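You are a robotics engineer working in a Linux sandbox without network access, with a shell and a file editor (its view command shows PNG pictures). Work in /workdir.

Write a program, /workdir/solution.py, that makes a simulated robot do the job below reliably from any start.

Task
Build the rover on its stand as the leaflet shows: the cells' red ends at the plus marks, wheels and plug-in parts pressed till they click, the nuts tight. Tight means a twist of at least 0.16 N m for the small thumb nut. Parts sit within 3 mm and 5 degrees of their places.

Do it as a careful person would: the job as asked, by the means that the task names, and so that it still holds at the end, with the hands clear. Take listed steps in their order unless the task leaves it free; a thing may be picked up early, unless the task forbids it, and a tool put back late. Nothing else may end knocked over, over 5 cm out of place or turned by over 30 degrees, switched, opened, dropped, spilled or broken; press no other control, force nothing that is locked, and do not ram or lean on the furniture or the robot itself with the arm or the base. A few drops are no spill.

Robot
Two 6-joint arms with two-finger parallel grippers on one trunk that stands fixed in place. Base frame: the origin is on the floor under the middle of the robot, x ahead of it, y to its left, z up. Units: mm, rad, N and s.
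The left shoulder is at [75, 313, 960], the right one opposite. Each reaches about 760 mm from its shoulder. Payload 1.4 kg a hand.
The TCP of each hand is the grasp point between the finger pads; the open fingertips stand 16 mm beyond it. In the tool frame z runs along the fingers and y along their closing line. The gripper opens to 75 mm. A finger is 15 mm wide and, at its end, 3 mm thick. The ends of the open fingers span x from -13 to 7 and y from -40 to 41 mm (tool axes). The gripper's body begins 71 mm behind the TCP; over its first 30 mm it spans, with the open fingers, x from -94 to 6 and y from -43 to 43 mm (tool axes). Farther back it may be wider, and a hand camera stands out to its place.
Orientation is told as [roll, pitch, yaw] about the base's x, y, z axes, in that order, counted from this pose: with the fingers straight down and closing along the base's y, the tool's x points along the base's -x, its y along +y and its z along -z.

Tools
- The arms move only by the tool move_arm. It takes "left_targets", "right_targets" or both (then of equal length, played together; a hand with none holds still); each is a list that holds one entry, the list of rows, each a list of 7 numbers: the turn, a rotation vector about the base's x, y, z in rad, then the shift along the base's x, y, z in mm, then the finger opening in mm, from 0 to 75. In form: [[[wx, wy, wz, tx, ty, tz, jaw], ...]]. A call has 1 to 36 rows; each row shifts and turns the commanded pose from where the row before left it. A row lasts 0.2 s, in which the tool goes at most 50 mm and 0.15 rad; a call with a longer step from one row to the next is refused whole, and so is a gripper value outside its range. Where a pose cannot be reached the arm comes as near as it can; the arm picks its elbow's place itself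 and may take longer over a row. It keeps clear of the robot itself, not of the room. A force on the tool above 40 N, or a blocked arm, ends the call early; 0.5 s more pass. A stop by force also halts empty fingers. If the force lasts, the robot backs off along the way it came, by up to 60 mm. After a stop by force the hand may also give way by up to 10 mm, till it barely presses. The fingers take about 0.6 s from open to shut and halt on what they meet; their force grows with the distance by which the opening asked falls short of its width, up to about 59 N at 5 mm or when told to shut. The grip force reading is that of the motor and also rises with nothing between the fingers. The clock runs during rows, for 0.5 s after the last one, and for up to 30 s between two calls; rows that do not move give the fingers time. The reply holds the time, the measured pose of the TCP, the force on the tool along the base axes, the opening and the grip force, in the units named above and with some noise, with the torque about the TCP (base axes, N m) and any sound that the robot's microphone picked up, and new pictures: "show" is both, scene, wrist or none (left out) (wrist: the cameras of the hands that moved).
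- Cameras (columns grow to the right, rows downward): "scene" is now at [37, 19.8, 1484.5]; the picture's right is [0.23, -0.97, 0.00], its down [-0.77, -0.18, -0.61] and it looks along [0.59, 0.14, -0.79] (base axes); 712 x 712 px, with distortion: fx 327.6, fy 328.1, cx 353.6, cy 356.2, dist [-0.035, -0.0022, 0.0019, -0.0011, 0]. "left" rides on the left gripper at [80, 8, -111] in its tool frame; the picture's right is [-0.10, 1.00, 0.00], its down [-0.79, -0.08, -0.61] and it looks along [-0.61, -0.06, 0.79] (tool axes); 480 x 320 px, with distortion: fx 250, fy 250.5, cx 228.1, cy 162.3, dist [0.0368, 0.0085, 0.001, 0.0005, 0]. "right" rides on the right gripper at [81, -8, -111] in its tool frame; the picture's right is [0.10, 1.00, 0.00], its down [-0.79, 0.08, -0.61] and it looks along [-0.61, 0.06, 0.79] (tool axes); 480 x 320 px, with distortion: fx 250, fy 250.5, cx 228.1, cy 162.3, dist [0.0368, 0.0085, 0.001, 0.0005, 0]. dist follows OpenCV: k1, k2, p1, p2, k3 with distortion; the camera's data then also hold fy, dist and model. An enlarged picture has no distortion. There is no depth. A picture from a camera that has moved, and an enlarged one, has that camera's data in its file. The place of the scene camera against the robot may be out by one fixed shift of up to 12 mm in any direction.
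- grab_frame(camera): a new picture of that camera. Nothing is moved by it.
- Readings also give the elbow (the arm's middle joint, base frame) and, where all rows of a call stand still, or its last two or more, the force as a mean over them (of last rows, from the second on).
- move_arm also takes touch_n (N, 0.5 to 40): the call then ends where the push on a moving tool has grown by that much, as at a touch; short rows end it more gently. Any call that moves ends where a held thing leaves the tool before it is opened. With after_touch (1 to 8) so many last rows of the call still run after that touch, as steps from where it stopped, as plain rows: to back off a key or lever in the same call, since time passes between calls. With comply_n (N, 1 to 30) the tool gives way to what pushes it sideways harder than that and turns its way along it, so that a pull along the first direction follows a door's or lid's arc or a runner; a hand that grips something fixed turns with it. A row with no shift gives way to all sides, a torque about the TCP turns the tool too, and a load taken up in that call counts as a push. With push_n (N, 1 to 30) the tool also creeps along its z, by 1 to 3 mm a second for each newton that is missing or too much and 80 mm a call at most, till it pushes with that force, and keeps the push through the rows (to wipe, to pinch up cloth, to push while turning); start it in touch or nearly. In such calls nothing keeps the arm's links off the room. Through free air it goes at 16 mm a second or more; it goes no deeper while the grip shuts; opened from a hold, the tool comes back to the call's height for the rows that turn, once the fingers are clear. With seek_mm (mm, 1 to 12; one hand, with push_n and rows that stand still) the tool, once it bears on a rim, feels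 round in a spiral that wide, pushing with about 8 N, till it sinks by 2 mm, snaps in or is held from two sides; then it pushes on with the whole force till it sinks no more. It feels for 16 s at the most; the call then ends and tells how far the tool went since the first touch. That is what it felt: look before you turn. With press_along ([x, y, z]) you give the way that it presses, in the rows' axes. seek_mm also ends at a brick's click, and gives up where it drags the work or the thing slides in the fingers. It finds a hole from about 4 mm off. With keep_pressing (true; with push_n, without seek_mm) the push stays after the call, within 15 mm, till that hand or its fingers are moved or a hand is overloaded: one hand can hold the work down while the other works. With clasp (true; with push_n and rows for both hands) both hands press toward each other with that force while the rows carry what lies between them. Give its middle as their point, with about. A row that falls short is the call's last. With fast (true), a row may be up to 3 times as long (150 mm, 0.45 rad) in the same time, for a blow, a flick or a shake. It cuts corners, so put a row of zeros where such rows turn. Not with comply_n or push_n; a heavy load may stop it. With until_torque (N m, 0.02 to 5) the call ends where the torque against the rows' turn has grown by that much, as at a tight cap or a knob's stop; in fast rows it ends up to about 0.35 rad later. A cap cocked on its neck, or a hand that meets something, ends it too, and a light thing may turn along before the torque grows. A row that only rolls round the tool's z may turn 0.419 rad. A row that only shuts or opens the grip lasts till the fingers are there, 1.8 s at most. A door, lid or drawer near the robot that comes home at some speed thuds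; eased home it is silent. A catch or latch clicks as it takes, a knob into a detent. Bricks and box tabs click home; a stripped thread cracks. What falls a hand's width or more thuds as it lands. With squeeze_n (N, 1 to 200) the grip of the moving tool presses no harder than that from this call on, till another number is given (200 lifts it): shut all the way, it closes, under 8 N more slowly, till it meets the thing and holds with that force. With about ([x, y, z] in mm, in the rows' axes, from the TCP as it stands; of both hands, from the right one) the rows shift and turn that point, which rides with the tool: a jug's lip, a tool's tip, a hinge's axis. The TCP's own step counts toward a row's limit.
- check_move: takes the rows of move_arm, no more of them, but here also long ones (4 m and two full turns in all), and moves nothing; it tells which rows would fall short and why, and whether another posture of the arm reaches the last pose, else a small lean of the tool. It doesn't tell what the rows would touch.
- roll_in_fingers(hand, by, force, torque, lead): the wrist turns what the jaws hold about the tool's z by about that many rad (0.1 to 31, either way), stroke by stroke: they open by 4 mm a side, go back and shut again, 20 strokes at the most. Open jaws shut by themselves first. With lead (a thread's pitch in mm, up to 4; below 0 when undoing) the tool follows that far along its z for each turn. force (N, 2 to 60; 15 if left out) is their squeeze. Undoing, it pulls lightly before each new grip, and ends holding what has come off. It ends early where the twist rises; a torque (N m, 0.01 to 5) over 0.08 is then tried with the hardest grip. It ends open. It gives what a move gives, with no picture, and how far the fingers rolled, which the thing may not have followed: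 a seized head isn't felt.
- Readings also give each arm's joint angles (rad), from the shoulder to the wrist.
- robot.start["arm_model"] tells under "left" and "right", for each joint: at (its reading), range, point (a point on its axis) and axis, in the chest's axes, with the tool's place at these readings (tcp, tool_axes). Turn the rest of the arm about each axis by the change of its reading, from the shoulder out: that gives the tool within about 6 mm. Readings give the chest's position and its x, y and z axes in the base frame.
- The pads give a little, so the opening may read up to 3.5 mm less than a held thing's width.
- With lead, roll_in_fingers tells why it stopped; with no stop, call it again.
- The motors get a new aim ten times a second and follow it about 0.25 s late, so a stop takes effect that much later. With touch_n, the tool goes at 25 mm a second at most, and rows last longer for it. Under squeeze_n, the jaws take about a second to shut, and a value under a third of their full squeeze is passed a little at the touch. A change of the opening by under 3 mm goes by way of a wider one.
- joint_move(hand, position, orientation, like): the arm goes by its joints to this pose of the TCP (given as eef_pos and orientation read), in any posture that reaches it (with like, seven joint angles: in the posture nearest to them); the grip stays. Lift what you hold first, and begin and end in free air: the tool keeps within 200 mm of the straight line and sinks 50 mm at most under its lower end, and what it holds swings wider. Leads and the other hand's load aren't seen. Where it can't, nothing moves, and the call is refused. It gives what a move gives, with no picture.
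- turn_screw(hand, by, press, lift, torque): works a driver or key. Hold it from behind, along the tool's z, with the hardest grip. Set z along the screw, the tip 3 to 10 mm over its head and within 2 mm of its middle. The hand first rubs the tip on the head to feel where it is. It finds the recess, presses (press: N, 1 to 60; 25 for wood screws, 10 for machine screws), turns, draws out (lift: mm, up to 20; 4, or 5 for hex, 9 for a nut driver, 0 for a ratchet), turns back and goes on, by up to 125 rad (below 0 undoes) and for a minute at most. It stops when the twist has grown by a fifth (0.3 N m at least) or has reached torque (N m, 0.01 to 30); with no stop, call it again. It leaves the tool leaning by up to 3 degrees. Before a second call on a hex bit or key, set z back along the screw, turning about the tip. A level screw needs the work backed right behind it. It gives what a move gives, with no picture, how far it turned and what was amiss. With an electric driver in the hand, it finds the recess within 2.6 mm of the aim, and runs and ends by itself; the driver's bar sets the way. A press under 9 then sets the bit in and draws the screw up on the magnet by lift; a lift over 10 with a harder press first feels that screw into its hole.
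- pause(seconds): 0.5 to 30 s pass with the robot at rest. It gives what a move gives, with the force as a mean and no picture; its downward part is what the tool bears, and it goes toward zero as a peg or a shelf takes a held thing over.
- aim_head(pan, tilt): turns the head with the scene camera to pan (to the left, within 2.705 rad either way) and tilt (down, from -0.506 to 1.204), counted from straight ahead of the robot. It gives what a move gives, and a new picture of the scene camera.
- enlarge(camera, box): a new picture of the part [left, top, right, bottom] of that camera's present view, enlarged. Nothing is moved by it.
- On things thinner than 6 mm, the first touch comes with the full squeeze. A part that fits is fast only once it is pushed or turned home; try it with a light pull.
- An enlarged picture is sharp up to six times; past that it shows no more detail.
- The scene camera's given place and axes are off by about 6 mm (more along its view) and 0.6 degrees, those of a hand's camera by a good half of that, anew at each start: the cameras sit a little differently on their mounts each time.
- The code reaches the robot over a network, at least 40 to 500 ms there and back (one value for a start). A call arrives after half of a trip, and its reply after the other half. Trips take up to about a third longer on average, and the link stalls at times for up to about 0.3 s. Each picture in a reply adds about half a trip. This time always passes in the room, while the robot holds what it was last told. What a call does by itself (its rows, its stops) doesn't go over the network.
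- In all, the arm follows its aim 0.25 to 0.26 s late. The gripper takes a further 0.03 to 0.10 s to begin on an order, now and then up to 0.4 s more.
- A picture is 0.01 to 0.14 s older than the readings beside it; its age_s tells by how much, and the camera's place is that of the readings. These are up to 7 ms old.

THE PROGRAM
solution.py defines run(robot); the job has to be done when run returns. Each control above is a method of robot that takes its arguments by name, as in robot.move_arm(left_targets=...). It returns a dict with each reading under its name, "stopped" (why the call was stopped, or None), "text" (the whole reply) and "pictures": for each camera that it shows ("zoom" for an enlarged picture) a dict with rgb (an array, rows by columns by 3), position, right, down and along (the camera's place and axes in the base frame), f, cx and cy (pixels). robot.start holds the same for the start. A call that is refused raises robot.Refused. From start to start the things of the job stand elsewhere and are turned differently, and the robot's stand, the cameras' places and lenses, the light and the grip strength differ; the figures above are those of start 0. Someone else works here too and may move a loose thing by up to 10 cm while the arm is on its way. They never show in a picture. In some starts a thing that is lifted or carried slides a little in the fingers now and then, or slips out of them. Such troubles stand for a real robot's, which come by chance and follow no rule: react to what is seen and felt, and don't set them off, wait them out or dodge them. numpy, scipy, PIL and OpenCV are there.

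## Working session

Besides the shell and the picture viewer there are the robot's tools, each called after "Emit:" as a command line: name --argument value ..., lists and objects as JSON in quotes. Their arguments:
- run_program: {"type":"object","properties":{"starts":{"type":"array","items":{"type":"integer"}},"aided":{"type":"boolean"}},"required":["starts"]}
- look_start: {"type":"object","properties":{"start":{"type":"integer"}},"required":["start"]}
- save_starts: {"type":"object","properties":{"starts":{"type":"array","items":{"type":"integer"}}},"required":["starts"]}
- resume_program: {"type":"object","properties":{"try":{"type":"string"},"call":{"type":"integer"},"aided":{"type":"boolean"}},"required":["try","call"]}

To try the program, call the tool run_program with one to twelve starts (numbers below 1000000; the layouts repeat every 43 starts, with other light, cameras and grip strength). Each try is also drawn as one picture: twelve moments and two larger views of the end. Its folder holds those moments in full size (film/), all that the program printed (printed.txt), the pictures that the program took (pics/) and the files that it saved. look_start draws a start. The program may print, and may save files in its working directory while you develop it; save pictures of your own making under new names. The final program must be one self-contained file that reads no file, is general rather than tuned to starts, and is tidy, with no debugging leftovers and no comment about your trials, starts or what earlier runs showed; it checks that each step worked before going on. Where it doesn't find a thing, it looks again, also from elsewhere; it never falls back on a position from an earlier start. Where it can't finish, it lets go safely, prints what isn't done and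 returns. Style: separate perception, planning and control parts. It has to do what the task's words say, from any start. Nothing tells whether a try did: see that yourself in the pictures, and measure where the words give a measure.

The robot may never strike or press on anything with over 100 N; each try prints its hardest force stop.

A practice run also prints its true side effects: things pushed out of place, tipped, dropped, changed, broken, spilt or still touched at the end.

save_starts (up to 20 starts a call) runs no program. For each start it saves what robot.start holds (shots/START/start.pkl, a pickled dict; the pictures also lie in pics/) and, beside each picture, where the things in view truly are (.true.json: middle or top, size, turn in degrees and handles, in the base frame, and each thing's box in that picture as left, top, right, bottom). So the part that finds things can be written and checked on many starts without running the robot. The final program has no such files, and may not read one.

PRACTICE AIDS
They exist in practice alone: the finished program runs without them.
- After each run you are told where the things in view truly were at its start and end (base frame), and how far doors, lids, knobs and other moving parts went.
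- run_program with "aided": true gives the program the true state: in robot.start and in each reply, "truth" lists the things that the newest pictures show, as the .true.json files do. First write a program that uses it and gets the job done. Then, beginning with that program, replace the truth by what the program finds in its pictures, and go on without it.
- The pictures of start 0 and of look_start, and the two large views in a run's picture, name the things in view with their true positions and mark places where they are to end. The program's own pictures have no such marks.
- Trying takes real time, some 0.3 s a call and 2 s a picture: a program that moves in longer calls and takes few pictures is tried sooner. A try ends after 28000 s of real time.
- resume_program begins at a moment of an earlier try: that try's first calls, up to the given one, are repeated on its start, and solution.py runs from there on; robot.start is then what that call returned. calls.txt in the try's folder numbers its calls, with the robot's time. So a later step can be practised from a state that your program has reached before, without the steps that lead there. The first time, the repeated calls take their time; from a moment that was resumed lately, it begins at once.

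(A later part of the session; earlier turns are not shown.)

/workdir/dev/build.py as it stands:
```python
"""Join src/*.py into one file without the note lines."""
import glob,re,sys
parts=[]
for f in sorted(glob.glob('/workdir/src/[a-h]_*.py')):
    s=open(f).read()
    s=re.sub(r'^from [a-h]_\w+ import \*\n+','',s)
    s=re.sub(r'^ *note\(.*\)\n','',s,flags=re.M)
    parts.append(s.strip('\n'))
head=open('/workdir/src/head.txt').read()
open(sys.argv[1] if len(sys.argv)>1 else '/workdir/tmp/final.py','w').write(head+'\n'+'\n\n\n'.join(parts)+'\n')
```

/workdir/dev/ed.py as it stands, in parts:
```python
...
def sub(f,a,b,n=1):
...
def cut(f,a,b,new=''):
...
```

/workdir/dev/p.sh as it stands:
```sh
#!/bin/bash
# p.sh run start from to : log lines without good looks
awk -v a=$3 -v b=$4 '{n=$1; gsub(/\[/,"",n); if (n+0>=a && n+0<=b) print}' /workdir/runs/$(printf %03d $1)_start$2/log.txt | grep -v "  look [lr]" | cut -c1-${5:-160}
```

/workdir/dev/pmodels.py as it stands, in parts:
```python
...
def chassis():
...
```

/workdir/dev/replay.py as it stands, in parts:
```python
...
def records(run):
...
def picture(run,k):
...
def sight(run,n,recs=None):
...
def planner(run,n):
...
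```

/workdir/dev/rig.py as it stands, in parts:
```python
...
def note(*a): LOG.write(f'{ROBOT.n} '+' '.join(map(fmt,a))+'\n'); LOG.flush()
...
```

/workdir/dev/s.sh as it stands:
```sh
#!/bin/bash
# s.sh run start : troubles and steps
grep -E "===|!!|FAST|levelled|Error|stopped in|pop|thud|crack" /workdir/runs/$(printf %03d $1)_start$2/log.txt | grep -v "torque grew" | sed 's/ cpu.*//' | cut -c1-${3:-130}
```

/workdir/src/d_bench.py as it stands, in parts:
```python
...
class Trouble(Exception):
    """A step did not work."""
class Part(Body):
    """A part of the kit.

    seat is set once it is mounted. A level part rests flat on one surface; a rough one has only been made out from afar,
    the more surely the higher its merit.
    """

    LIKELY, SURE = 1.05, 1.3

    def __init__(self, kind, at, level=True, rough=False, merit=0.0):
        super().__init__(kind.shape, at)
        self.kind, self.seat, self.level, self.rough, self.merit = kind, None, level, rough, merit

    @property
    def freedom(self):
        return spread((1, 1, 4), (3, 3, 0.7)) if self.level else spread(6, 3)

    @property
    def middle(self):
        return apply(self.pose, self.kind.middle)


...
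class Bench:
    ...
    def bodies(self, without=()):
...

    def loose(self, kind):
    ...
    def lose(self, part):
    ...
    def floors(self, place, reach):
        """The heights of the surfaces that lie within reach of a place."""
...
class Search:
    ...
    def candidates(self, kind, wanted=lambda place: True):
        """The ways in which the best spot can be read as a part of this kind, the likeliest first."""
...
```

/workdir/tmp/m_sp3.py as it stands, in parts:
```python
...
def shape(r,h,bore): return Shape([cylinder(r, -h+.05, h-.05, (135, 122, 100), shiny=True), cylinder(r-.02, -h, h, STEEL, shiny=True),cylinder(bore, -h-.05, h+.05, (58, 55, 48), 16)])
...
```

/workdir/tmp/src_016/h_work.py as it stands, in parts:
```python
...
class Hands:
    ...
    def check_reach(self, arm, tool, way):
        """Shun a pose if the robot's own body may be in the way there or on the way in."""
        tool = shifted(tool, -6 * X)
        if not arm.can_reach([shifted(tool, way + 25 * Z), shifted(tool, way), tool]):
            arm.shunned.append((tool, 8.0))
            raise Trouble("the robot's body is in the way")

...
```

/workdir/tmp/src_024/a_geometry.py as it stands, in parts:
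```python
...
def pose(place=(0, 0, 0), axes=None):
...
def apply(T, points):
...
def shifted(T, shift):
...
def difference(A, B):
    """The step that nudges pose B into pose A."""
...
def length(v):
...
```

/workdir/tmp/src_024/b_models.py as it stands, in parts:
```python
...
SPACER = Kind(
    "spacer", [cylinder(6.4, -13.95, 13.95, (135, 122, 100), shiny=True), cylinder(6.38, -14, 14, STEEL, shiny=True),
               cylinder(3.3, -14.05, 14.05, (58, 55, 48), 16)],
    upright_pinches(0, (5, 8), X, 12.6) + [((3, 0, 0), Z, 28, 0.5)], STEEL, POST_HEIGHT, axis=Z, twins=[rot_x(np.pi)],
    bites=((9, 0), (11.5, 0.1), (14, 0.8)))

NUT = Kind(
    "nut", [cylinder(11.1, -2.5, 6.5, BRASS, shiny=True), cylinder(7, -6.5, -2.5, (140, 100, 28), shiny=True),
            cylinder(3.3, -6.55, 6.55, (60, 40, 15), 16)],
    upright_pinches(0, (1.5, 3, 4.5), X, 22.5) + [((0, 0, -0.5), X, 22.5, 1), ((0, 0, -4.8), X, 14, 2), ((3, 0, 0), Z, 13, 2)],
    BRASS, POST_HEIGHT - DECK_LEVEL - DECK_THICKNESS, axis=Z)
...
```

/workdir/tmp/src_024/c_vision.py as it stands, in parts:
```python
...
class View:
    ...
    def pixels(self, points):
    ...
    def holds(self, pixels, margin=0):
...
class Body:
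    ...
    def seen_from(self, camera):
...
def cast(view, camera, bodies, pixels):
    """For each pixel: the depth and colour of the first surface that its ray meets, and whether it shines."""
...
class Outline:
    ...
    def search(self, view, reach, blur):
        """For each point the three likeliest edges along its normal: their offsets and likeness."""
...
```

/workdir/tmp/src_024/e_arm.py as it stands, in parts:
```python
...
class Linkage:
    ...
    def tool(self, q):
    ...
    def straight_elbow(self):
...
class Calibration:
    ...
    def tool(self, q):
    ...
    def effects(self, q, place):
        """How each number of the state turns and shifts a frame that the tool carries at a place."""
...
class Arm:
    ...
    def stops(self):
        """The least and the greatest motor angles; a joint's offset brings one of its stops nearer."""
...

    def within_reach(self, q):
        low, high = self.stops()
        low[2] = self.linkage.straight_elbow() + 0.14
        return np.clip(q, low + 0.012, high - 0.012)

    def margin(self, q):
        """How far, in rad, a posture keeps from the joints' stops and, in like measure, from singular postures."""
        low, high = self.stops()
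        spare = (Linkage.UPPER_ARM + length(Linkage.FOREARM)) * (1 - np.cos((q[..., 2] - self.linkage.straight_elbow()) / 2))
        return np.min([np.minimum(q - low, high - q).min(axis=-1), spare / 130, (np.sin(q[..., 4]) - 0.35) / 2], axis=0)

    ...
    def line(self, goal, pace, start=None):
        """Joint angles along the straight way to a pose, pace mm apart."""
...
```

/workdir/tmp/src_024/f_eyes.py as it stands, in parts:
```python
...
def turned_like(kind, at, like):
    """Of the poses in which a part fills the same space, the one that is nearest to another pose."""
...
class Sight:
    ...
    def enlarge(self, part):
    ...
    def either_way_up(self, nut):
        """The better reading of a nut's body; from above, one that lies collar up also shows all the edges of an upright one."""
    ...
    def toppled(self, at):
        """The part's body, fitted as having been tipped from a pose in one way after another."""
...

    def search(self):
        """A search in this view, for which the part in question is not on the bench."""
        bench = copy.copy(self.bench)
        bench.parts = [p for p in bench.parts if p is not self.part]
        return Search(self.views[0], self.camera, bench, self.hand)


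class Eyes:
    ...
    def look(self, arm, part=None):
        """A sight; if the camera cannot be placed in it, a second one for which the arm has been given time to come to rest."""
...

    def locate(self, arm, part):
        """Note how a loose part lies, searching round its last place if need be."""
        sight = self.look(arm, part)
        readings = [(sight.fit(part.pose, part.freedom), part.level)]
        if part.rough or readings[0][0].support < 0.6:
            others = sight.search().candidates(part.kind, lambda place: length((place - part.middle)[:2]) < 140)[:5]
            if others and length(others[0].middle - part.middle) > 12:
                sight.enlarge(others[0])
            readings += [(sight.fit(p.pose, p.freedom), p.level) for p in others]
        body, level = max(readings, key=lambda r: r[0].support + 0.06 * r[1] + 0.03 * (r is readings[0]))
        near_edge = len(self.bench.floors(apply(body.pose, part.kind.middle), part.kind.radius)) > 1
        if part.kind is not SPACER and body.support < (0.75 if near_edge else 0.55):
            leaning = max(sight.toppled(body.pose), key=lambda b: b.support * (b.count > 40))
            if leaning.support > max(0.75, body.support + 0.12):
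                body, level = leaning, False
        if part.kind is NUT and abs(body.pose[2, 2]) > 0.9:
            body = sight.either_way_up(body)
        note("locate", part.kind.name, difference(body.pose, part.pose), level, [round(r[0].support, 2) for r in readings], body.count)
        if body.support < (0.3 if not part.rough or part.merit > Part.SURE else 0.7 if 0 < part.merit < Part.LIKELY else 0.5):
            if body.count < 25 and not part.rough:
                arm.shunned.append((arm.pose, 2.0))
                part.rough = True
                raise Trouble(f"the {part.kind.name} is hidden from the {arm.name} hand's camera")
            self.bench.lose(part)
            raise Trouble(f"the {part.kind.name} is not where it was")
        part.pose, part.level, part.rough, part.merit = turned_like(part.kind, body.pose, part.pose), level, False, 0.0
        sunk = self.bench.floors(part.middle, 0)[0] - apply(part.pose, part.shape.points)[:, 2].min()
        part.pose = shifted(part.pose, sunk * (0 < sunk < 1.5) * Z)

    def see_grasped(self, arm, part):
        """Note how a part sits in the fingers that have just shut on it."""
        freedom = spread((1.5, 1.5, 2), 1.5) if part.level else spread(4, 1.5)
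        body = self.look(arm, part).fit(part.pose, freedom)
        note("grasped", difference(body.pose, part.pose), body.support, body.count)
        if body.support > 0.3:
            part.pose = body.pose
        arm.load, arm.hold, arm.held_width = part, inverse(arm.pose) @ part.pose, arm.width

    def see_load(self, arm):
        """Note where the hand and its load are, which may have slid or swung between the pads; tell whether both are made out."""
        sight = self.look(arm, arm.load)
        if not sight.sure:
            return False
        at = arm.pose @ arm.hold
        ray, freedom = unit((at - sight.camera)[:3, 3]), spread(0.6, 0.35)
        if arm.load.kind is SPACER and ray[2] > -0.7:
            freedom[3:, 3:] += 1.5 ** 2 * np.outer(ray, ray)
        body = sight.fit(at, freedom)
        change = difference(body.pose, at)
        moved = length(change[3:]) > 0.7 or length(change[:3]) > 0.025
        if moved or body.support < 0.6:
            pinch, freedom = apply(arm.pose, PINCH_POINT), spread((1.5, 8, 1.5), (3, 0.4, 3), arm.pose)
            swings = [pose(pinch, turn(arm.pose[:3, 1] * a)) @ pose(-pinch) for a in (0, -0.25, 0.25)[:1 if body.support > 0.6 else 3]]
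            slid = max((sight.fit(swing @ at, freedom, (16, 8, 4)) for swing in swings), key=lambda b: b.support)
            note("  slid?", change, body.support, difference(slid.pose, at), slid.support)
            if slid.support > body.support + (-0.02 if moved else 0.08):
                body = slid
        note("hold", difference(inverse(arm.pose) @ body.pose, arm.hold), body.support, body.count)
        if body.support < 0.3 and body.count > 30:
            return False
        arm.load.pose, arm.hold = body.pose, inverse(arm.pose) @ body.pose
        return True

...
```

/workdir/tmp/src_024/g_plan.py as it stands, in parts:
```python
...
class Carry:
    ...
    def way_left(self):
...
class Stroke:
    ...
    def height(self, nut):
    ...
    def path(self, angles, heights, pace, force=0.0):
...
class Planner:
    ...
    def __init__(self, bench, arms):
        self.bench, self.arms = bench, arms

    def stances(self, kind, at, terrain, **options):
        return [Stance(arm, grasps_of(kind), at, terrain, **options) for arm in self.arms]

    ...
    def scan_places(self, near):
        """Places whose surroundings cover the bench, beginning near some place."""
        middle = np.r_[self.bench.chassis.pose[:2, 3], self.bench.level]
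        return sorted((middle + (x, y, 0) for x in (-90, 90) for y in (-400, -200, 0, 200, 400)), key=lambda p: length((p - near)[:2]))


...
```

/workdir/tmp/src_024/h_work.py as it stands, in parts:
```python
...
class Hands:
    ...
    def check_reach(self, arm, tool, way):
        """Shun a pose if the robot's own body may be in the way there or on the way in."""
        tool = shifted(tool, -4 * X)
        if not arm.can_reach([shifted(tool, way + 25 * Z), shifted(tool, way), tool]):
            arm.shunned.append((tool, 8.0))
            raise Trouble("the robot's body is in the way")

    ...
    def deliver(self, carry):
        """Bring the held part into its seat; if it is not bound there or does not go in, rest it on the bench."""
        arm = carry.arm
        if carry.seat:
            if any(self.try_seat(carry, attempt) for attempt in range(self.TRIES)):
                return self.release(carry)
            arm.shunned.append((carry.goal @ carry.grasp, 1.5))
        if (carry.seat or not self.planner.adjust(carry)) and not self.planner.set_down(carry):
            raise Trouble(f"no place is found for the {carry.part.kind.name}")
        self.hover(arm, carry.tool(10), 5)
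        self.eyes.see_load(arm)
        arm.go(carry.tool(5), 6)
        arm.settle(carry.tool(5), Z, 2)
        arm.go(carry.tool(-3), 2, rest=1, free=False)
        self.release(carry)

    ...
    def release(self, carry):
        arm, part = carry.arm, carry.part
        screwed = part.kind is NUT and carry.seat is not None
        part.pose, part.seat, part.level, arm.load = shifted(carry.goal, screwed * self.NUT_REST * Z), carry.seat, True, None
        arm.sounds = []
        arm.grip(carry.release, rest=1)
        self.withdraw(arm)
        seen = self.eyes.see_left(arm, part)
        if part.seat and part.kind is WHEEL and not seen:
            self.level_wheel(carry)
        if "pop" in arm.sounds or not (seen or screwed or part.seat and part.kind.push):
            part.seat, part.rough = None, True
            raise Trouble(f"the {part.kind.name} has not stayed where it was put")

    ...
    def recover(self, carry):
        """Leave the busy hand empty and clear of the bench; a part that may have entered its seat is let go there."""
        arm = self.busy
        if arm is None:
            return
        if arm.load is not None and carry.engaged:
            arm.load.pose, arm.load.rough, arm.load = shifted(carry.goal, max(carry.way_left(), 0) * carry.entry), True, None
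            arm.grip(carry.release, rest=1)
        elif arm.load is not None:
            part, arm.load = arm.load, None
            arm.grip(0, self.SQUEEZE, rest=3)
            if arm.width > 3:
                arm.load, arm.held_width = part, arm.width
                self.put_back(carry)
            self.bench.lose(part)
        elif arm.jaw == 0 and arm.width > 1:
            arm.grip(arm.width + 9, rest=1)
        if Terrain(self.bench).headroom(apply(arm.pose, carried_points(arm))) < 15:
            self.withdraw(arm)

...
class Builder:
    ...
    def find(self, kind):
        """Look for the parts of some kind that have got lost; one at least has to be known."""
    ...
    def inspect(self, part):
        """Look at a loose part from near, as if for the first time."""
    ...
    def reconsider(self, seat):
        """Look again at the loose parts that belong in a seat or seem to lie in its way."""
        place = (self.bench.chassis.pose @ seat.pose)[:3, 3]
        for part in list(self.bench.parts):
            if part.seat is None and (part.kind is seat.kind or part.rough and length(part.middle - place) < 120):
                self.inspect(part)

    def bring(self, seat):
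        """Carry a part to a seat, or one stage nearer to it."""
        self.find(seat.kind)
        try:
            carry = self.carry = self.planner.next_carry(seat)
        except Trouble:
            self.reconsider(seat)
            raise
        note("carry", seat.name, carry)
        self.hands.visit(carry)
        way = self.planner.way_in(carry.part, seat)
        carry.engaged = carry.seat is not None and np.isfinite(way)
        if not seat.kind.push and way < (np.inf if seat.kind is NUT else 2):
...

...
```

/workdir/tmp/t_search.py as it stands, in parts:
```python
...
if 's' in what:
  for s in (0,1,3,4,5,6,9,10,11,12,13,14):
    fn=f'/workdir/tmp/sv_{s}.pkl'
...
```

View /workdir/tmp/ov.png

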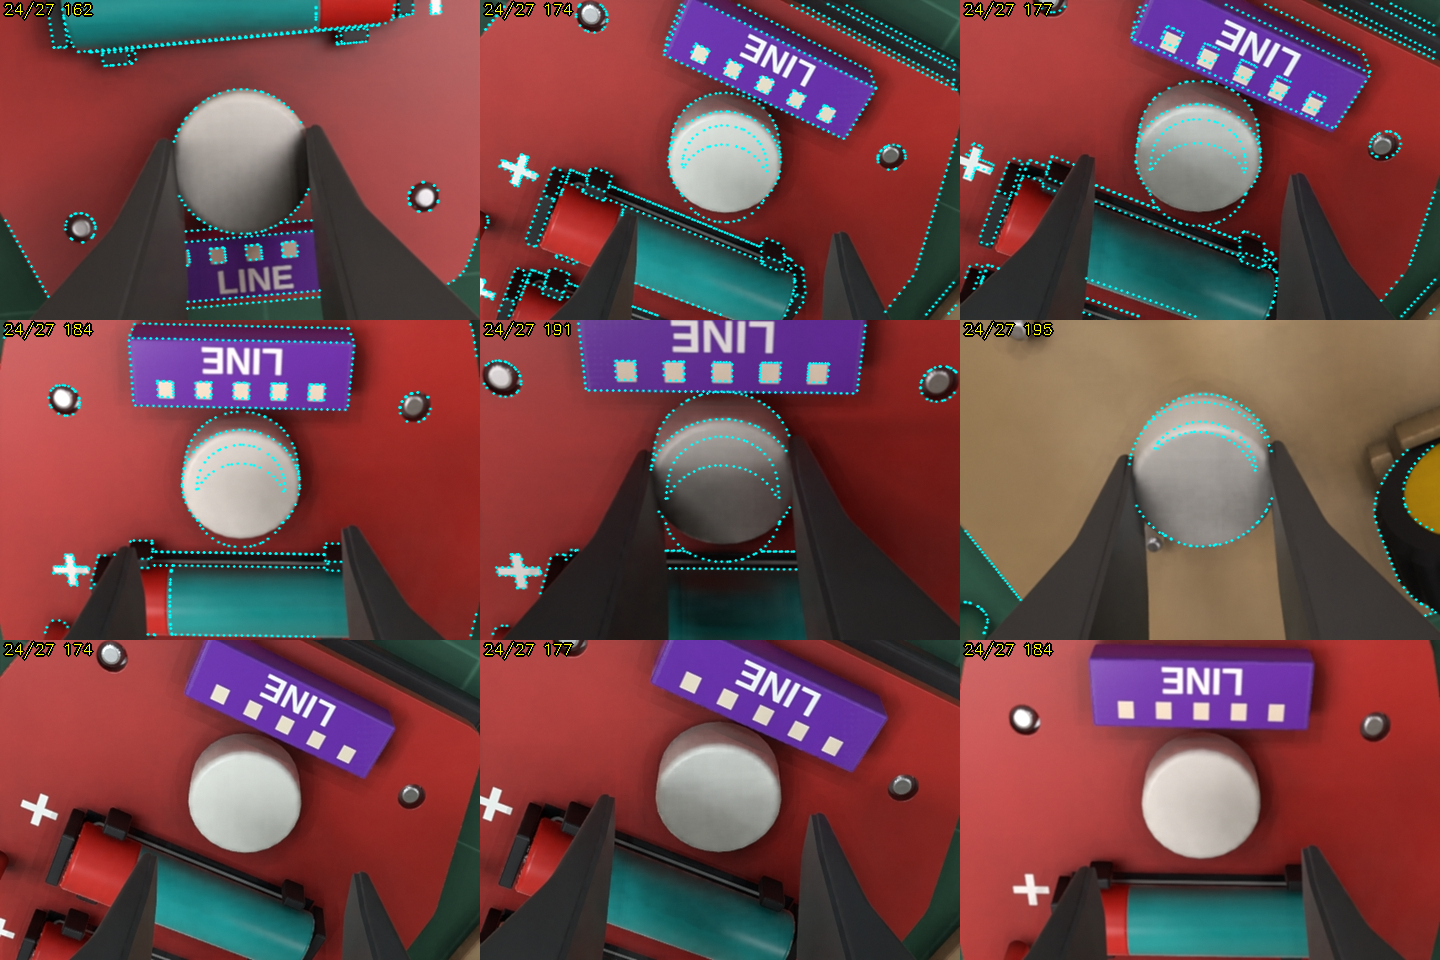

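```bash
cd /workdir && cat > tmp/e8.py <<'EOF'
import sys; sys.path.insert(0,'dev')
from ed import *
sub(D,'''    the more surely the higher its merit.
''','''    the more surely the higher its merit. doubts counts the looks that have left it unclear.
''')
sub(D,'''        self.kind, self.seat, self.level, self.rough, self.merit = kind, None, level, rough, merit
''','''        self.kind, self.level, self.rough, self.merit = kind, level, rough, merit
        self.seat, self.doubts = None, 0
''')
cut(F,'''    def locate(self, arm, part):''','''    def see_grasped(''','''    def read_part(self, sight):
        """The best reading of a loose part in a sight, and whether it lies level; it is sought round its last place if need be."""
        part, kind = sight.part, sight.part.kind
        readings = [(sight.fit(part.pose, part.freedom), part.level)]
        if part.rough or readings[0][0].support < kind.clear:
            others = sight.search().candidates(kind, lambda place: length((place - part.middle)[:2]) < 140)[:5]
            if others and length(others[0].middle - part.middle) > 12:
                sight.enlarge(others[0])
            readings += [(sight.fit(p.pose, p.freedom), p.level) for p in others]
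        body, level = max(readings, key=lambda r: r[0].support + 0.06 * r[1] + 0.03 * (r is readings[0]))
        near_edge = len(self.bench.floors(apply(body.pose, kind.middle), kind.radius)) > 1
        if kind is not SPACER and body.support < (0.75 if near_edge else 0.55):
            leaning = max(sight.toppled(body.pose), key=lambda b: b.support * (b.count > 40))
            if leaning.support > max(0.75, body.support + 0.12):
                body, level = leaning, False
        if kind is NUT and abs(body.pose[2, 2]) > 0.9:
            body = sight.either_way_up(body)
        note("locate", kind.name, difference(body.pose, part.pose), level, [round(r[0].support, 2) for r in readings], body.count)
        return body, level

    def locate(self, arm, part):
        """Note how a loose part lies; if the view leaves that unclear, the part is to be looked at from elsewhere."""
        body, level = self.read_part(self.look(arm, part))
        least = 0.3 if not part.rough or part.merit > Part.SURE else 0.7 if 0 < part.merit < Part.LIKELY else 0.5
        hidden = body.count < (40 if part.rough else 25 * (body.support < least))
        if part.doubts < 2 and (hidden or part.kind is SPACER and least < body.support < SPACER.clear):
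            arm.shunned.append((arm.pose, 2.0))
            part.rough, part.doubts = True, part.doubts + 1
            raise Trouble(f"the {arm.name} hand's camera has no clear view of the {part.kind.name}")
        if hidden or body.support < least:
            self.bench.lose(part)
            raise Trouble(f"the {part.kind.name} is not where it was")
        part.pose, part.level, part.rough, part.merit = turned_like(part.kind, body.pose, part.pose), level, False, 0.0
        sunk = self.bench.floors(part.middle, 0)[0] - apply(part.pose, part.shape.points)[:, 2].min()
        part.pose = shifted(part.pose, sunk * (0 < sunk < 1.5) * Z)

''')
sub(F,"        if body.support < 0.3 and body.count > 30:","        if body.support < (0.55 if arm.load.kind is SPACER else 0.3) and body.count > 30:")
sub(H,"arm.load.pose, arm.load.rough, arm.load = shifted(carry.goal, max(carry.way_left(), 0) * carry.entry), True, None",
 "part, part.pose = arm.load, None")
sub(H,'''            part, part.pose = arm.load, None
''','''            carry.part.pose = shifted(carry.goal, max(carry.way_left(), 0) * carry.entry)
            carry.part.rough, carry.part.level, arm.load = True, False, None
''')
sub(H,"            part.seat, part.rough = None, True\n","            part.seat, part.rough, part.level = None, True, False\n")
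sub(H,'''            arm.shunned.append((carry.goal @ carry.grasp, 1.5))
''','''            arm.shunned.append((carry.goal @ carry.grasp, 1.5))
            carry.part.rough = True
''')
sub(H,"        tool = shifted(tool, -4 * X)\n","        tool = shifted(tool, -6 * X)\n")
sub(H,'''        """Look again at the loose parts that belong in a seat or seem to lie in its way."""
        place = (self.bench.chassis.pose @ seat.pose)[:3, 3]
        for part in list(self.bench.parts):
            if part.seat is None and (part.kind is seat.kind or part.rough and length(part.middle - place) < 120):
                self.inspect(part)
''','''        """Look again at the loose parts that belong in a seat or seem to lie in its way; after some looks, seek them anew."""
        place = (self.bench.chassis.pose @ seat.pose)[:3, 3]
        for part in list(self.bench.parts):
            if part.seat is None and (part.kind is seat.kind or part.rough and length(part.middle - place) < 120):
                part.rough, part.doubts = True, part.doubts + 1
                if part.doubts > 3:
                    self.bench.lose(part)
                else:
                    self.inspect(part)
''')
sub(H,'''        self.find(seat.kind)
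        try:
''','''        self.find(seat.kind)
        for part in self.bench.loose(seat.kind):
            if part.rough and part.doubts:
                self.inspect(part)
        try:
''')
sub(G,'''        self.bench, self.arms = bench, arms

    def stances''','''        self.bench, self.arms = bench, arms
        self.scan_shifts = itertools.cycle([(0, 0), (60, 100), (-40, 50), (90, -40)])

    def stances''')
sub(G,'''        """Places whose surroundings cover the bench, beginning near some place."""
        middle = np.r_[self.bench.chassis.pose[:2, 3], self.bench.level]
''','''        """Places whose surroundings cover the bench, beginning near some place; they are others each time."""
        middle = np.r_[self.bench.chassis.pose[:2, 3] + next(self.scan_shifts), self.bench.level]
''')
sub(E,'''    def within_reach(self, q):
        low, high = self.stops()
        low[2] = self.linkage.straight_elbow() + 0.14
        return np.clip(q, low + 0.012, high - 0.012)
''','''    def within_reach(self, q):
        """The nearest posture within the stops; where the wrist falls short, the arm's big joints keep the tool's place."""
        low, high = self.stops()
        low[2] = self.linkage.straight_elbow() + 0.14
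        near = np.clip(q, low + 0.012, high - 0.012)
        if np.any(near[3:] != q[3:]):
            wanted, reached = (self.calibration.tool(joints)[:3, 3] for joints in (q, near))
            near[:3] += np.clip(np.linalg.solve(self.calibration.effects(near, reached)[3:, :3], wanted - reached), -0.3, 0.3)
        return np.clip(near, low + 0.012, high - 0.012)
''')
EOF
python3 tmp/e8.py; sed -n '/^class Kind/,/^def /p' src/b_models.py; cat dev/ed.py; sed -n 1,70p dev/rig.py
```

```text
class Kind:
    """A type of part.

    pinches: (point between the pads, closing direction, width, cost) for each way to hold it.
    bites: (how far beyond the TCP that point lies, cost).
    axis: the axis about which it is round, if any. twins: further turns that map it onto itself.
    mark: the colour by which it is spotted. depth: how far it slides from first contact till it is home.
    push: the force in N with which it is first pressed, if it has to click.
    """

    def __init__(self, name, solids, pinches, mark, depth, push=0, axis=None, twins=(), bites=((11, 0), (13.5, 0.9))):
        self.name, self.shape, self.pinches, self.mark, self.bites = name, Shape(solids), pinches, mark, bites
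        self.depth, self.push, self.axis, self.twins = depth, push, axis, [np.eye(3), *twins]
        self.middle = (self.shape.points.min(axis=0) + self.shape.points.max(axis=0)) / 2
        self.radius = np.linalg.norm(self.shape.points - self.middle, axis=1).max()


def upright_pinches(x, heights, closing, width, cost=0.0):
B,C,D,E,F,G,H=[f'/workdir/src/{n}.py' for n in('b_models','c_vision','d_bench','e_arm','f_eyes','g_plan','h_work')]
def sub(f,a,b,n=1):
    s=open(f).read(); assert s.count(a)>=1,(f,a)
    if n==1: assert s.count(a)==1,(f,a,s.count(a))
    open(f,'w').write(s.replace(a,b))
def cut(f,a,b,new=''):
    s=open(f).read(); i=s.index(a); j=s.index(b,i); open(f,'w').write(s[:i]+new+s[j:])
"""Development harness: call log and data for offline overlays."""
import sys,os,pickle,time,re,builtins,traceback
from h_work import *
import h_work, f_eyes
class TimeUp(BaseException): pass
class Logged:
    limit=1e9
    def __init__(s,robot): s.r=robot; s.start=robot.start; s.Refused=robot.Refused; s.n=0; s.t=0; s.pic=3
    def __getattr__(s,name):
        f=getattr(s.r,name)
        def call(**k):
            if time.time()-T0>s.limit: raise TimeUp()
            r=f(**k); s.n+=1; s.t=r.get('t',s.t); s.pic+=len(r.get('pictures') or ())
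            if name in('move_arm','pause'):
                a='left' if 'left_targets' in k else 'right'; rows=np.array(k.get(a+'_targets',[[[0]*7]])[0])
                TRACE.write(f"{s.n} t{s.t} {a[0]} rows {len(rows)} sum {np.round(rows[:,:6].sum(0),2).tolist()} jaw {rows[-1,6]:.0f} pos {r.get(a+'_eef_pos')} ori {r.get(a+'_orientation')} F {r.get(a+'_wrist_force')} w {r.get(a+'_gripper_width')}\n"); TRACE.flush()
            known=r'^(t|stops so far|\w+ joints allow a turn.*|left_\S+|right_\S+|left_joint angles|right_joint angles|left_mean force|right_mean force|chest position|chest axes|head pan, tilt):'
            extra=[l for l in r['text'].split('\n') if l.strip() and not re.match(known,l) and 'every row is in reach' not in l] if name not in('grab_frame','enlarge','aim_head') else []
            t=' | '.join(extra).replace('the force on the tool changed by as much as was asked; the commanded pose now lies on the row\'s line, as far along as the tool got','touch').replace('; the commanded pose is now the measured one','')
            if extra or r.get('stopped'): LOG.write(f"   [{s.n} {name} {({a:b for a,b in k.items() if 'targets' not in a and a not in('show','squeeze_n')}) or ''}] {t[:400]}\n"); LOG.flush()
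            return r
        return call
def fmt(x):
    if isinstance(x,Carry):
        c=x; a,b=c.start@c.grasp,c.goal@c.grasp; d=lambda T:(int(np.degrees(np.arccos(min(1,-T[2,2])))),int(np.degrees(np.arcsin(T[2,1]))),int(np.degrees(np.arcsin(-T[2,:3]@c.arm.mount[:3,2]))),round(float(c.arm.margin(c.arm.calibration.joints(T))),2))
        return f"{c.arm.name} cost {c.cost:.1f} w{c.width:.0f} +{c.opening-c.width:.0f} +{c.release-c.width:.0f} {d(a)} {d(b)} from {c.start[:3,3].round()}"+('' if c.seat else f' -> {c.goal[:3,3].round()}')
    if isinstance(x,np.ndarray):
        if x.shape==(6,): return '<'+' '.join(f'{v:.1f}' for v in np.degrees(x[:3]))+' | '+' '.join(f'{v:.1f}' for v in x[3:])+'>'
        return '['+' '.join(f'{v:.1f}' for v in x.ravel())+']'
    if isinstance(x,list): return '['+' '.join(map(fmt,x))+']'
    return f'{x:.2f}' if isinstance(x,(float,np.floating)) else str(x)
ROBOT=None; LOG=None; T0=time.time()
def note(*a): LOG.write(f'{ROBOT.n} '+' '.join(map(fmt,a))+'\n'); LOG.flush()
def stamp(label): note('===',label,'t',int(ROBOT.t),'cpu',int(time.process_time()),'real',int(time.time()-T0))
def state(bench):
    return dict(chassis=bench.chassis.pose,front=bench.front,trays=[([t.shape for t in TRAYS].index(b.shape),b.pose) for b in bench.trays],
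                obstacles=[b.shape.solids[0].points for b in bench.obstacles],parts=[(p.kind.name,p.pose,p.seat and p.seat.name,p.level,p.rough) for p in bench.parts])
def install(robot):
    global ROBOT,LOG,TRACE
    TRACE=open('trace.txt','w')
    ROBOT=Logged(robot); LOG=open('log.txt','w'); data=open('looks.pkl','wb')
    for m in list(sys.modules.values()):
        if getattr(m,'__file__',None) and m.__file__.startswith('/workdir/src'): m.note=note; m.print=lambda *a: note('!!',*a)
    def dump(**k): pickle.dump(dict(n=ROBOT.n,pic=ROBOT.pic,**k),data); data.flush()
    place,fit,plan=Sight.place_camera,Sight.fit,Planner.next_carry
    def place_camera(self,*a):
        arm=self.arm; before=dict(guess=arm.pose@arm.mount,expected=arm.calibration.spread(arm.q,(arm.pose@arm.mount)[:3,3]))
        ok=place(self,*a)
        dump(what='look',arm=arm.name,q=arm.q,ok=ok,mount=arm.mount,width=arm.width,camera=arm.pose@arm.mount,views=len(self.views),bench=state(self.bench),
             part=self.bench.parts.index(self.part) if self.part in self.bench.parts else None,hold=arm.hold if arm.load is not None else None,**before)
        return ok
    def logged_fit(self,at,*a,**k):
        b=fit(self,at,*a,**k); dump(what='fit',start=at,pose=b.pose,support=b.support,count=b.count); return b
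    def next_carry(self,seat):
        dump(what='plan',seat=seat.name,bench=state(self.bench),arms=[(a.q,a.mount,a.calibration.state,a.shunned) for a in self.arms]); return plan(self,seat)
    Sight.place_camera,Sight.fit,Planner.next_carry=place_camera,logged_fit,next_carry
    return ROBOT
def drive(robot,steps,upto=1e9):
    robot=install(robot); robot.limit=upto
    try:
        b=Builder(robot); stamp('surveyed'); b.prepare(); stamp('prepared'); failed=0
        for k in steps:
            try: ok=b.mount(STEPS[k])
            except Exception:
                ok=False; LOG.write(traceback.format_exc()); print(traceback.format_exc()[-300:]); b.hands.recover(b.carry)
            stamp(STEPS[k].name+(' OK' if ok else ' FAILED'))
            if not ok: print('failed',STEPS[k].name); failed+=1
            if failed: break
        b.stand_clear(); stamp('end')
    except TimeUp: stamp('time up')
```

```bash
cd /workdir && cat > tmp/e9.py <<'EOF'
import sys; sys.path.insert(0,'dev')
from ed import *
sub(B,'''    push: the force in N with which it is first pressed, if it has to click.
''','''    push: the force in N with which it is first pressed, if it has to click.
    clear: the share of its edges that a picture has to bear out to leave no doubt; a mirroring part needs more.
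''')
sub(B,"axis=None, twins=(), bites=((11, 0), (13.5, 0.9))):","axis=None, twins=(), bites=((11, 0), (13.5, 0.9)), clear=0.6):")
sub(B,"self.depth, self.push, self.axis, self.twins = depth, push, axis, [np.eye(3), *twins]","self.depth, self.push, self.axis, self.twins, self.clear = depth, push, axis, [np.eye(3), *twins], clear")
sub(B,"    bites=((9, 0), (11.5, 0.1), (14, 0.8)))","    bites=((9, 0), (11.5, 0.1), (14, 0.8)), clear=0.77)")
EOF
python3 tmp/e9.py; python3 dev/build.py; python3 dev/lint.py | grep -v "unused local\|in top"; cat > tmp/t_cnt.py <<'EOF'
import re,glob
for f in sorted(glob.glob('runs/02[234]_*/log.txt')):
    if '024_start27' in f or '024_start28' in f: continue
    for l in open(f,errors='ignore'):
        m=re.search(r'locate (.*) <.* (True|False) \[(.*)\] (\d+)',l)
        if m and int(m[4])<55: print(f[5:17],l.split()[0],m[1],m[3],m[4])
EOF
python3 tmp/t_cnt.py | head -40
export OMP_NUM_THREADS=1 OPENBLAS_NUM_THREADS=1; sed -i 's/for s in (0,1,3,4,5,6,9,10,11,12,13,14):/for s in (0,1,3,4,5,6,9,10,11,12,13,14,20,21,22,23,24,25,26,27,28,29,30,31,32,45,50,58,61,62,65,68,97,140):/' tmp/t_search.py; python3 tmp/t_search.py s > tmp/n3_s.txt & python3 tmp/t_search.py h > tmp/n3_h.txt; wait; cat tmp/n3_s.txt | sed 's/f://g' | cut -c1-220; diff tmp/n2_h.txt tmp/n3_h.txt | grep "f:" | cut -c1-150
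```

```text
unknown attrs {'pause'}
never used set()
long lines 26
022_start19/ 1009 nut 0.31 40
022_start19/ 1051 nut 0.33 41
022_start19/ 1093 nut 0.35 38
022_start19/ 1137 nut 0.35 44
022_start19/ 1181 nut 0.41 32
022_start19/ 1225 nut 0.33 40
023_start20/ 124 caster 0.94 0.94 0.94 0.47 0.67 0.39 49
023_start24/ 168 caster 0.94 48
023_start24/ 171 caster 0.91 53
024_start26/ 158 caster 0.91 45
024_start26/ 161 caster 0.96 50
0 caster(379,24,763|1.0,1)1.82 spacer(617,316,774|1.0,1)1.20 spacer(539,317,774|1.0,1)1.11 spacer(390,354,756|0.0,1)1.06 3s
1 caster(202,138,777|1.0,1)1.87 spacer(497,312,778|1.0,1)1.41 spacer(376,273,778|1.0,1)1.32 spacer(328,314,778|1.0,1)1.32 2s
3 caster(229,128,762|1.0,1)1.89 spacer(550,292,763|1.0,1)1.34 spacer(467,286,773|1.0,1)1.33 spacer(497,159,773|1.0,1)1.31 3s
4 contro(285,-424,752|1.0,1)1.19 line s(284,231,753|1.0,1)1.60 caster(622,-29,756|1.0,1)1.80 spacer(618,232,757|1.0,1)1.31 spacer(572,228,767|1.0,1)1.21 spacer(536,205,767|1.0,1)1.14 6s
5 caster(516,50,769|1.0,1)1.72 spacer(594,202,760|1.0,1)1.37 spacer(420,182,770|1.0,1)1.32 2s
6 caster(486,112,757|1.0,1)1.63 spacer(599,196,768|1.0,1)1.33 spacer(615,294,768|1.0,1)1.33 d:spacer(659,308,750|0.0,1)1.03 3s
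9 caster(598,104,776|1.0,1)1.59 spacer(642,271,777|1.0,1)1.37 spacer(679,275,767|1.0,1)1.33 spacer(530,239,777|1.0,1)1.28 2s
10 caster(660,171,754|0.3,1)1.62 spacer(320,348,756|1.0,1)1.40 spacer(571,260,766|1.0,1)1.39 spacer(674,294,756|1.0,1)1.27 1s
11 caster(278,65,759|1.0,1)1.70 spacer(481,296,770|1.0,1)1.29 spacer(406,331,770|1.0,1)1.19 d:spacer(542,351,753|0.0,1)0.93 3s
12 caster(381,249,775|1.0,1)1.67 spacer(667,295,766|1.0,1)1.34 spacer(652,329,766|1.0,1)1.31 spacer(705,300,766|1.0,1)1.20 1s
13 caster(318,202,755|1.0,1)1.83 spacer(517,193,766|1.0,1)1.30 spacer(699,206,756|1.0,1)1.28 spacer(617,216,766|1.0,1)1.24 2s
14 caster(302,147,767|1.0,1)1.67 spacer(557,212,758|1.0,1)1.33 spacer(498,105,768|1.0,1)1.33 spacer(481,227,768|1.0,1)1.24 2s
20 caster(522,221,766|1.0,1)1.66 spacer(585,260,757|1.0,1)1.44 spacer(526,278,767|1.0,1)1.32 spacer(478,249,767|1.0,1)1.31 1s
21 caster(543,232,771|1.0,1)1.63 spacer(646,258,762|1.0,1)1.37 spacer(494,233,772|1.0,1)1.31 spacer(619,278,762|1.0,1)1.30 2s
22 caster(353,-51,759|0.3,1)1.60 spacer(509,124,771|1.0,1)1.31 spacer(573,33,771|1.0,1)1.29 spacer(573,153,771|1.0,1)1.18 2s
23 caster(224,72,764|1.0,1)1.85 spacer(555,310,765|1.0,1)1.33 spacer(497,196,775|1.0,1)1.25 spacer(367,316,775|1.0,1)1.19 2s
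24 line s(628,241,759|1.0,1)1.78 caster(609,61,761|0.3,1)1.53 spacer(559,263,773|1.0,1)1.38 spacer(531,264,773|1.0,1)1.36 spacer(546,133,773|1.0,1)1.30 2s
25 caster(376,79,753|1.0,1)1.84 spacer(585,252,764|1.0,1)1.33 spacer(691,264,754|1.0,1)1.33 spacer(652,248,754|0.7,0)1.16 3s
26 caster(428,62,767|1.0,1)1.63 spacer(553,146,778|1.0,1)1.36 spacer(567,268,778|1.0,1)1.32 spacer(282,252,768|1.0,1)1.31 2s
27 distan(223,-348,771|1.0,1)1.54 caster(193,-73,757|1.0,1)1.67 spacer(545,250,758|1.0,1)1.37 spacer(433,139,768|1.0,1)1.32 spacer(505,269,758|1.0,1)1.28 4s
28 caster(466,194,770|1.0,1)1.66 spacer(467,350,771|1.0,1)1.37 spacer(528,348,761|1.0,1)1.27 spacer(439,341,771|1.0,1)1.22 4s
29 distan(291,-259,770|1.0,1)1.71 caster(342,211,766|1.0,1)1.75 spacer(565,348,767|1.0,1)1.34 spacer(462,317,767|1.0,1)1.32 spacer(592,346,767|1.0,1)1.27 4s
30 caster(667,154,766|1.0,1)1.78 spacer(659,260,767|1.0,1)1.29 spacer(505,249,777|1.0,1)1.23 spacer(326,264,759|-0.0,1)1.11 3s
31 distan(267,-342,765|1.0,1)1.61 caster(501,133,770|1.0,1)1.78 spacer(380,276,771|1.0,1)1.31 spacer(613,305,761|1.0,1)1.27 spacer(228,280,754|-0.0,1)1.12 4s
32 caster(320,-89,761|1.0,1)1.85 spacer(696,211,762|1.0,1)1.39 spacer(560,165,772|1.0,1)1.34 spacer(590,190,772|1.0,1)1.26 1s
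45 caster(601,-17,767|1.0,1)1.83 spacer(551,190,778|1.0,1)1.36 spacer(611,199,768|1.0,1)1.33 spacer(518,190,778|1.0,1)1.28 2s
50 distan(362,-388,759|1.0,1)1.52 caster(646,207,765|1.0,1)1.76 spacer(628,284,766|1.0,1)1.33 spacer(622,245,766|1.0,1)1.31 spacer(609,154,766|1.0,1)1.25 3s
58 caster(625,-60,760|1.0,1)1.78 spacer(651,141,761|1.0,1)1.30 spacer(536,75,771|1.0,1)1.30 spacer(508,140,771|1.0,1)1.29 2s
61 caster(412,86,753|1.0,1)1.77 spacer(323,289,744|1.0,1)1.37 spacer(658,237,744|1.0,1)1.30 d:spacer(594,256,754|1.0,1)0.91 2s
62 caster(334,6,757|1.0,1)1.86 spacer(567,225,768|1.0,1)1.39 spacer(352,235,768|1.0,1)1.27 d:spacer(512,226,768|1.0,1)1.03 1s
65 caster(361,-42,753|0.3,1)1.60 spacer(518,133,765|1.0,1)1.33 spacer(582,162,765|1.0,1)1.15 spacer(581,42,765|1.0,1)1.14 1s
68 caster(360,73,772|1.0,1)1.89 spacer(570,245,783|1.0,1)1.32 spacer(676,257,773|1.0,1)1.32 spacer(628,239,774|1.0,0)1.10 3s
97 caster(286,69,754|1.0,1)1.84 spacer(489,299,765|1.0,1)1.32 spacer(415,334,765|1.0,1)1.29 spacer(550,353,747|-0.0,1)1.09 4s
140 caster(284,74,754|1.0,1)1.87 spacer(409,340,765|1.0,1)1.34 spacer(484,307,765|1.0,1)1.26 d:spacer(541,351,755|1.0,1)0.93 3s
< 21/4 160 f:line s(283,232,752|1.0,0)1.09 3s
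> 21/4 160 f:line s(283,232,752|1.0,0)1.09 2s
< 21/11 43 f:spacer(244,-394,760|1.0,1)1.05 1s
> 21/11 43 f:spacer(244,-394,760|1.0,1)1.05 2s
< 21/11 48 f:spacer(542,351,753|-0.0,1)1.14 0s
> 21/11 48 f:spacer(542,351,753|-0.0,1)1.14 1s
```

```bash
cd /workdir && cat > tmp/e10.py <<'EOF'
import sys; sys.path.insert(0,'dev')
from ed import *
sub(F,'''    def search(self):
''','''    def hides(self, body):
        """Tell whether a body lies all but wholly behind other things or outside the picture."""
        view, corners = self.views[0], apply(body.seen_from(self.camera), body.shape.points)
        depths = cast(view, self.camera, self.bench.bodies([self.part]) + self.hand, view.pixels(corners))[0]
        return np.mean((depths < corners[:, 2] - 3) | ~view.holds(view.pixels(corners))) > 0.8

    def search(self):
''')
sub(F,'''        body, level = self.read_part(self.look(arm, part))
''','''        sight = self.look(arm, part)
        body, level = self.read_part(sight)
''')
sub(F,"hidden = body.count < (40 if part.rough else 25 * (body.support < least))","hidden = body.count < 40 and (sight.hides(body) or body.count < 25 and body.support < least)")
EOF
python3 tmp/e10.py; cat > tmp/t_hid.py <<'EOF'
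import sys,re; sys.path[:0]=['/workdir/dev','/workdir/src']
from replay import *
for a in sys.argv[1:]:
    run,ns=a.split(':'); recs=records(run)
    for n in map(int,ns.split(',')):
        s=sight(run,n,recs); e=object.__new__(Eyes); e.bench=s.bench; s.enlarge=lambda p:None
        b,l=e.read_part(s); view=s.views[0]; corners=apply(b.seen_from(s.camera),b.shape.points)
        print(run,n,s.hides(b),np.mean(cast(view,s.camera,s.bench.bodies([s.part])+s.hand,view.pixels(corners))[0]<corners[:,2]-3).round(2),b.support,b.count)
EOF
python3 tmp/t_hid.py 24/28:453,459 24/26:158 23/20:124 24/68:384,390,393 23/25:891
cat > tmp/t_wr.py <<'EOF'
import sys; sys.path[:0]=['/workdir/dev','/workdir/src']
from replay import *
recs=records('24/68'); r=[r for r in recs if r['what']=='look' and r['n']<=694][-1]; P,_=planner('24/68',695); arm=P.arms[0]; arm.q=r['q']; arm.width=17
print(arm.q,arm.stops()); out=shifted(arm.pose,50*Z)
for q in arm.line(out,10): print(q.round(2),difference(arm.calibration.tool(arm.within_reach(q)),arm.pose))
EOF
python3 tmp/t_wr.py
```

```text
  locate spacer <0.0 0.0 0.0 | 0.5 0.7 -0.0> True [0.83] 21
24/28 453 True 0.84 0.8260869565217391 21
  locate spacer <0.1 -0.1 -0.0 | -0.5 0.2 0.0> True [0.66] 27
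24/28 459 False 0.8 0.6551724137931034 27
  locate caster <0.1 -0.1 0.4 | -0.5 -0.3 0.0> True [0.91] 45
24/26 158 False 0.0 0.9148936170212766 45
  locate caster <-0.1 -0.1 -0.0 | -0.4 -0.1 -0.2> True [0.94 0.94 0.94 0.47 0.67 0.39] 49
23/20 124 False 0.0 0.9411764705882353 49
  locate spacer <-19.1 -11.5 156.2 | 11.6 3.6 -0.9> True [0.36 0.71 0.61] 132
24/68 384 False 0.18 0.7089552238805971 132
  locate spacer <68.9 -10.3 -111.4 | 5.1 0.5 0.2> False [0.65 0.94 0.80 0.86 0.63 0.86] 116
24/68 390 False 0.0 0.940677966101695 116
  locate spacer <26.8 89.9 46.0 | 3.5 4.2 -7.7> True [0.62 0.76 0.58 0.66 0.83] 119
24/68 393 False 0.26 0.8347107438016529 119
  locate spacer <61.9 -75.9 113.4 | -1.4 -1.0 2.3> False [0.52 0.82 0.62] 123
23/25 891 False 0.2 0.816 123
[ 0.9   1.39  0.4   1.4   2.05 -1.9 ] (array([-2.58, -1.53,  0.04, -1.5 ,  0.06, -2.04]), array([3.02, 2.06, 3.05, 1.54, 3.11, 2.06]))
[ 0.9   1.4   0.35  1.44  2.05 -1.9 ] [ 0.03  0.03  0.   -5.51  6.84 -3.22]
[ 0.9   1.44  0.23  1.51  2.05 -1.9 ] [  0.12   0.1    0.   -19.59  24.3  -23.27]
[ 0.9   1.43  0.23  1.53  2.05 -1.9 ] [  0.1    0.08   0.   -16.8   20.79  -3.41]
[ 0.9   1.41  0.23  1.55  2.05 -1.9 ] [  0.08   0.07   0.   -14.24  17.61  10.2 ]
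[ 0.9   1.39  0.23  1.56  2.05 -1.9 ] [  0.06   0.05   0.   -11.91  14.71  23.93]
[ 0.9   1.38  0.23  1.58  2.05 -1.9 ] [ 0.04  0.03  0.   -9.81 12.11 37.76]
```

```bash
cd /workdir && cat > tmp/e11.py <<'EOF'
import sys; sys.path.insert(0,'dev')
from ed import *
cut(E,"    def within_reach(self, q):","    def margin(",'''    def within_reach(self, q):
        """The nearest posture within the stops; the free joints make up for those at a stop, above all in the tool's height."""
        low, high = self.stops() + np.array([[0.012], [-0.012]])
        low[2] = self.linkage.straight_elbow() + 0.15
        near, weights = np.clip(q, low, high), np.array([100, 100, 100, 1, 1, 3])
        for _ in range(3 * np.any(near != q)):
            tool, free = self.calibration.tool(near), (near > low) & (near < high)
            effects = self.calibration.effects(near, tool[:3, 3])[:, :6] * free * weights[:, None]
            miss = weights * difference(self.calibration.tool(q), tool)
            near = np.clip(near + np.linalg.solve(effects.T @ effects + 30 ** 2 * np.eye(6), effects.T @ miss), low, high)
        return near

''')
sub(F,"~view.holds(view.pixels(corners))) > 0.8","~view.holds(view.pixels(corners))) > 0.7")
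EOF
python3 tmp/e11.py; python3 tmp/t_wr.py; for s in 26 29 30 31 32 65 140; do echo "== $s"; dev/s.sh 24 $s 150 | grep -v "=== .* OK\|surveyed\|prepared"; done; echo == 27;  dev/s.sh 24 27 150 | head -20; echo == 28; dev/p.sh 24 28 190 215 200
```

```text
[ 0.9   1.39  0.4   1.4   2.05 -1.9 ] (array([-2.58, -1.53,  0.04, -1.5 ,  0.06, -2.04]), array([3.02, 2.06, 3.05, 1.54, 3.11, 2.06]))
[ 0.9   1.4   0.35  1.44  2.05 -1.9 ] [-0.   -0.   -0.   -0.06  0.08  8.33]
[ 0.9   1.44  0.23  1.51  2.05 -1.9 ] [-0.   -0.   -0.   -0.21  0.28 16.65]
[ 0.9   1.43  0.23  1.53  2.05 -1.9 ] [  0.06   0.06  -0.03 -12.49  11.31  25.44]
[ 0.9   1.41  0.23  1.55  2.05 -1.9 ] [  0.05   0.05  -0.02 -11.07  10.34  33.4 ]
[ 0.9   1.39  0.23  1.56  2.05 -1.9 ] [ 0.03  0.04 -0.02 -9.74  9.47 41.31]
[ 0.9   1.38  0.23  1.58  2.05 -1.9 ] [ 0.02  0.02 -0.01 -8.49  8.7  49.17]
== 26
794 === end t 1348
== 29
803 === end t 1418
== 30
   [72 move_arm ] stopped in row 6 (left hand): the held thing left the tool
72 !! front cell: the cell has slipped
   [73 move_arm ] stopped in row 1 (left hand): the held thing left the tool
395 !! right spacer: the robot's body is in the way
886 === end t 1441
== 31
359 !! left spacer: the fingers have not shut on the spacer as they should
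838 === end t 1618
== 32
776 !! beacon: the fingers have not shut on the beacon as they should
877 === end t 1505
== 65
213 !! right motor: the fingers do not get round the motor
890 === end t 1410
== 140
365 !! right spacer: no free way is found for the arm
   [369 move_arm {'touch_n': 5}] stopped in row 3 (left hand): touch
794 === end t 1306
== 27
11 === surveyed t 6
58 === prepared t 129
86 === rear cell OK t 166
112 === front cell OK t 197
141 === line sensor OK t 233
166 !! caster: the left arm was stopped: the pose is out of reach
177 !! caster: the caster has been moved
   [202 move_arm ] stopped in row 1 (left hand): the force on the tool passed its limit at 40 N (the readings are from after the stop)
205 !! caster: the caster has not stayed where it was put
273 === caster OK t 435
302 === left motor OK t 466
331 === right motor OK t 501
358 === left wheel OK t 536
388 === right wheel OK t 574
453 === rear spacer OK t 697
523 === left spacer OK t 819
579 !! right spacer: the spacer is nowhere to be seen
634 !! right spacer: the spacer is nowhere to be seen
691 !! right spacer: the spacer is nowhere to be seen
751 !! right spacer: the spacer is nowhere to be seen
== 28
193 left <1.1 0.1 -0.1 | 0.7 -0.0 -0.0> 0.88 242
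193 === left motor OK t 347 cpu 31 real 453
193 carry right motor right cost 8.9 w25 +12 +14 (7, 0, 45, 0.32) (7, 0, 45, 0.3) from [203. -93. 770.]
   [195 check_move ] right hand would fall short: row 9, 10, 11 (row 9: the arm would meet the robot's body; short by 30.0 mm and 0.087 rad; no clear posture reaches the last pose from here)
195 !! right motor: the robot's body is in the way
195 carry right motor left cost 9.0 w25 +12 +8 (0, 0, 52, 0.32) (0, 0, 52, 0.32) from [203. -93. 770.]
   [197 check_move ] left hand would fall short: row 10, 11 (row 10: the arm would meet the robot's body; short by 14.0 mm and 0.0 rad; no clear posture reaches the last pose from here; it does with t
197 !! right motor: the robot's body is in the way
197 carry right motor left cost 15.8 w25 +12 +14 (15, 0, 37, 0.32) (14, 0, 37, 0.31) from [203. -93. 770.]
   [198 check_move ] left hand would fall short: row 10, 11 (row 10: the arm would meet the robot's body; short by 7.0 mm and 0.0 rad; no clear posture reaches the last pose from here; it does with th
198 !! right motor: the robot's body is in the way
198 carry right motor right cost 17.6 w25 +12 +14 (7, 0, 45, 0.32) (7, 0, 45, 0.3) from [203. -93. 770.]
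   [200 check_move ] right hand would fall short: row 9, 10, 11 (row 9: the arm would meet the robot's body; short by 28.0 mm and 0.087 rad; no clear posture reaches the last pose from here)
200 !! right motor: the robot's body is in the way
200 carry right motor left cost 21.0 w25 +12 +12 (28, -18, 26, 0.26) (28, -18, 27, 0.31) from [203. -93. 770.] -> [447. 482. 760.]
206 locate motor <-0.4 -0.7 1.1 | -0.5 -1.0 -0.2> True [0.78] 222
206 carry right motor left cost 20.1 w25 +12 +12 (46, -9, 6, 0.25) (45, -10, 6, 0.26) from [203. -94. 770.] -> [464. 464. 760.]
211 locate motor <0.2 0.3 0.1 | 0.2 -0.5 -0.7> True [0.79] 252
214 locate motor <-0.4 0.2 -0.1 | -0.3 -1.8 -0.3> True [0.71] 277
```

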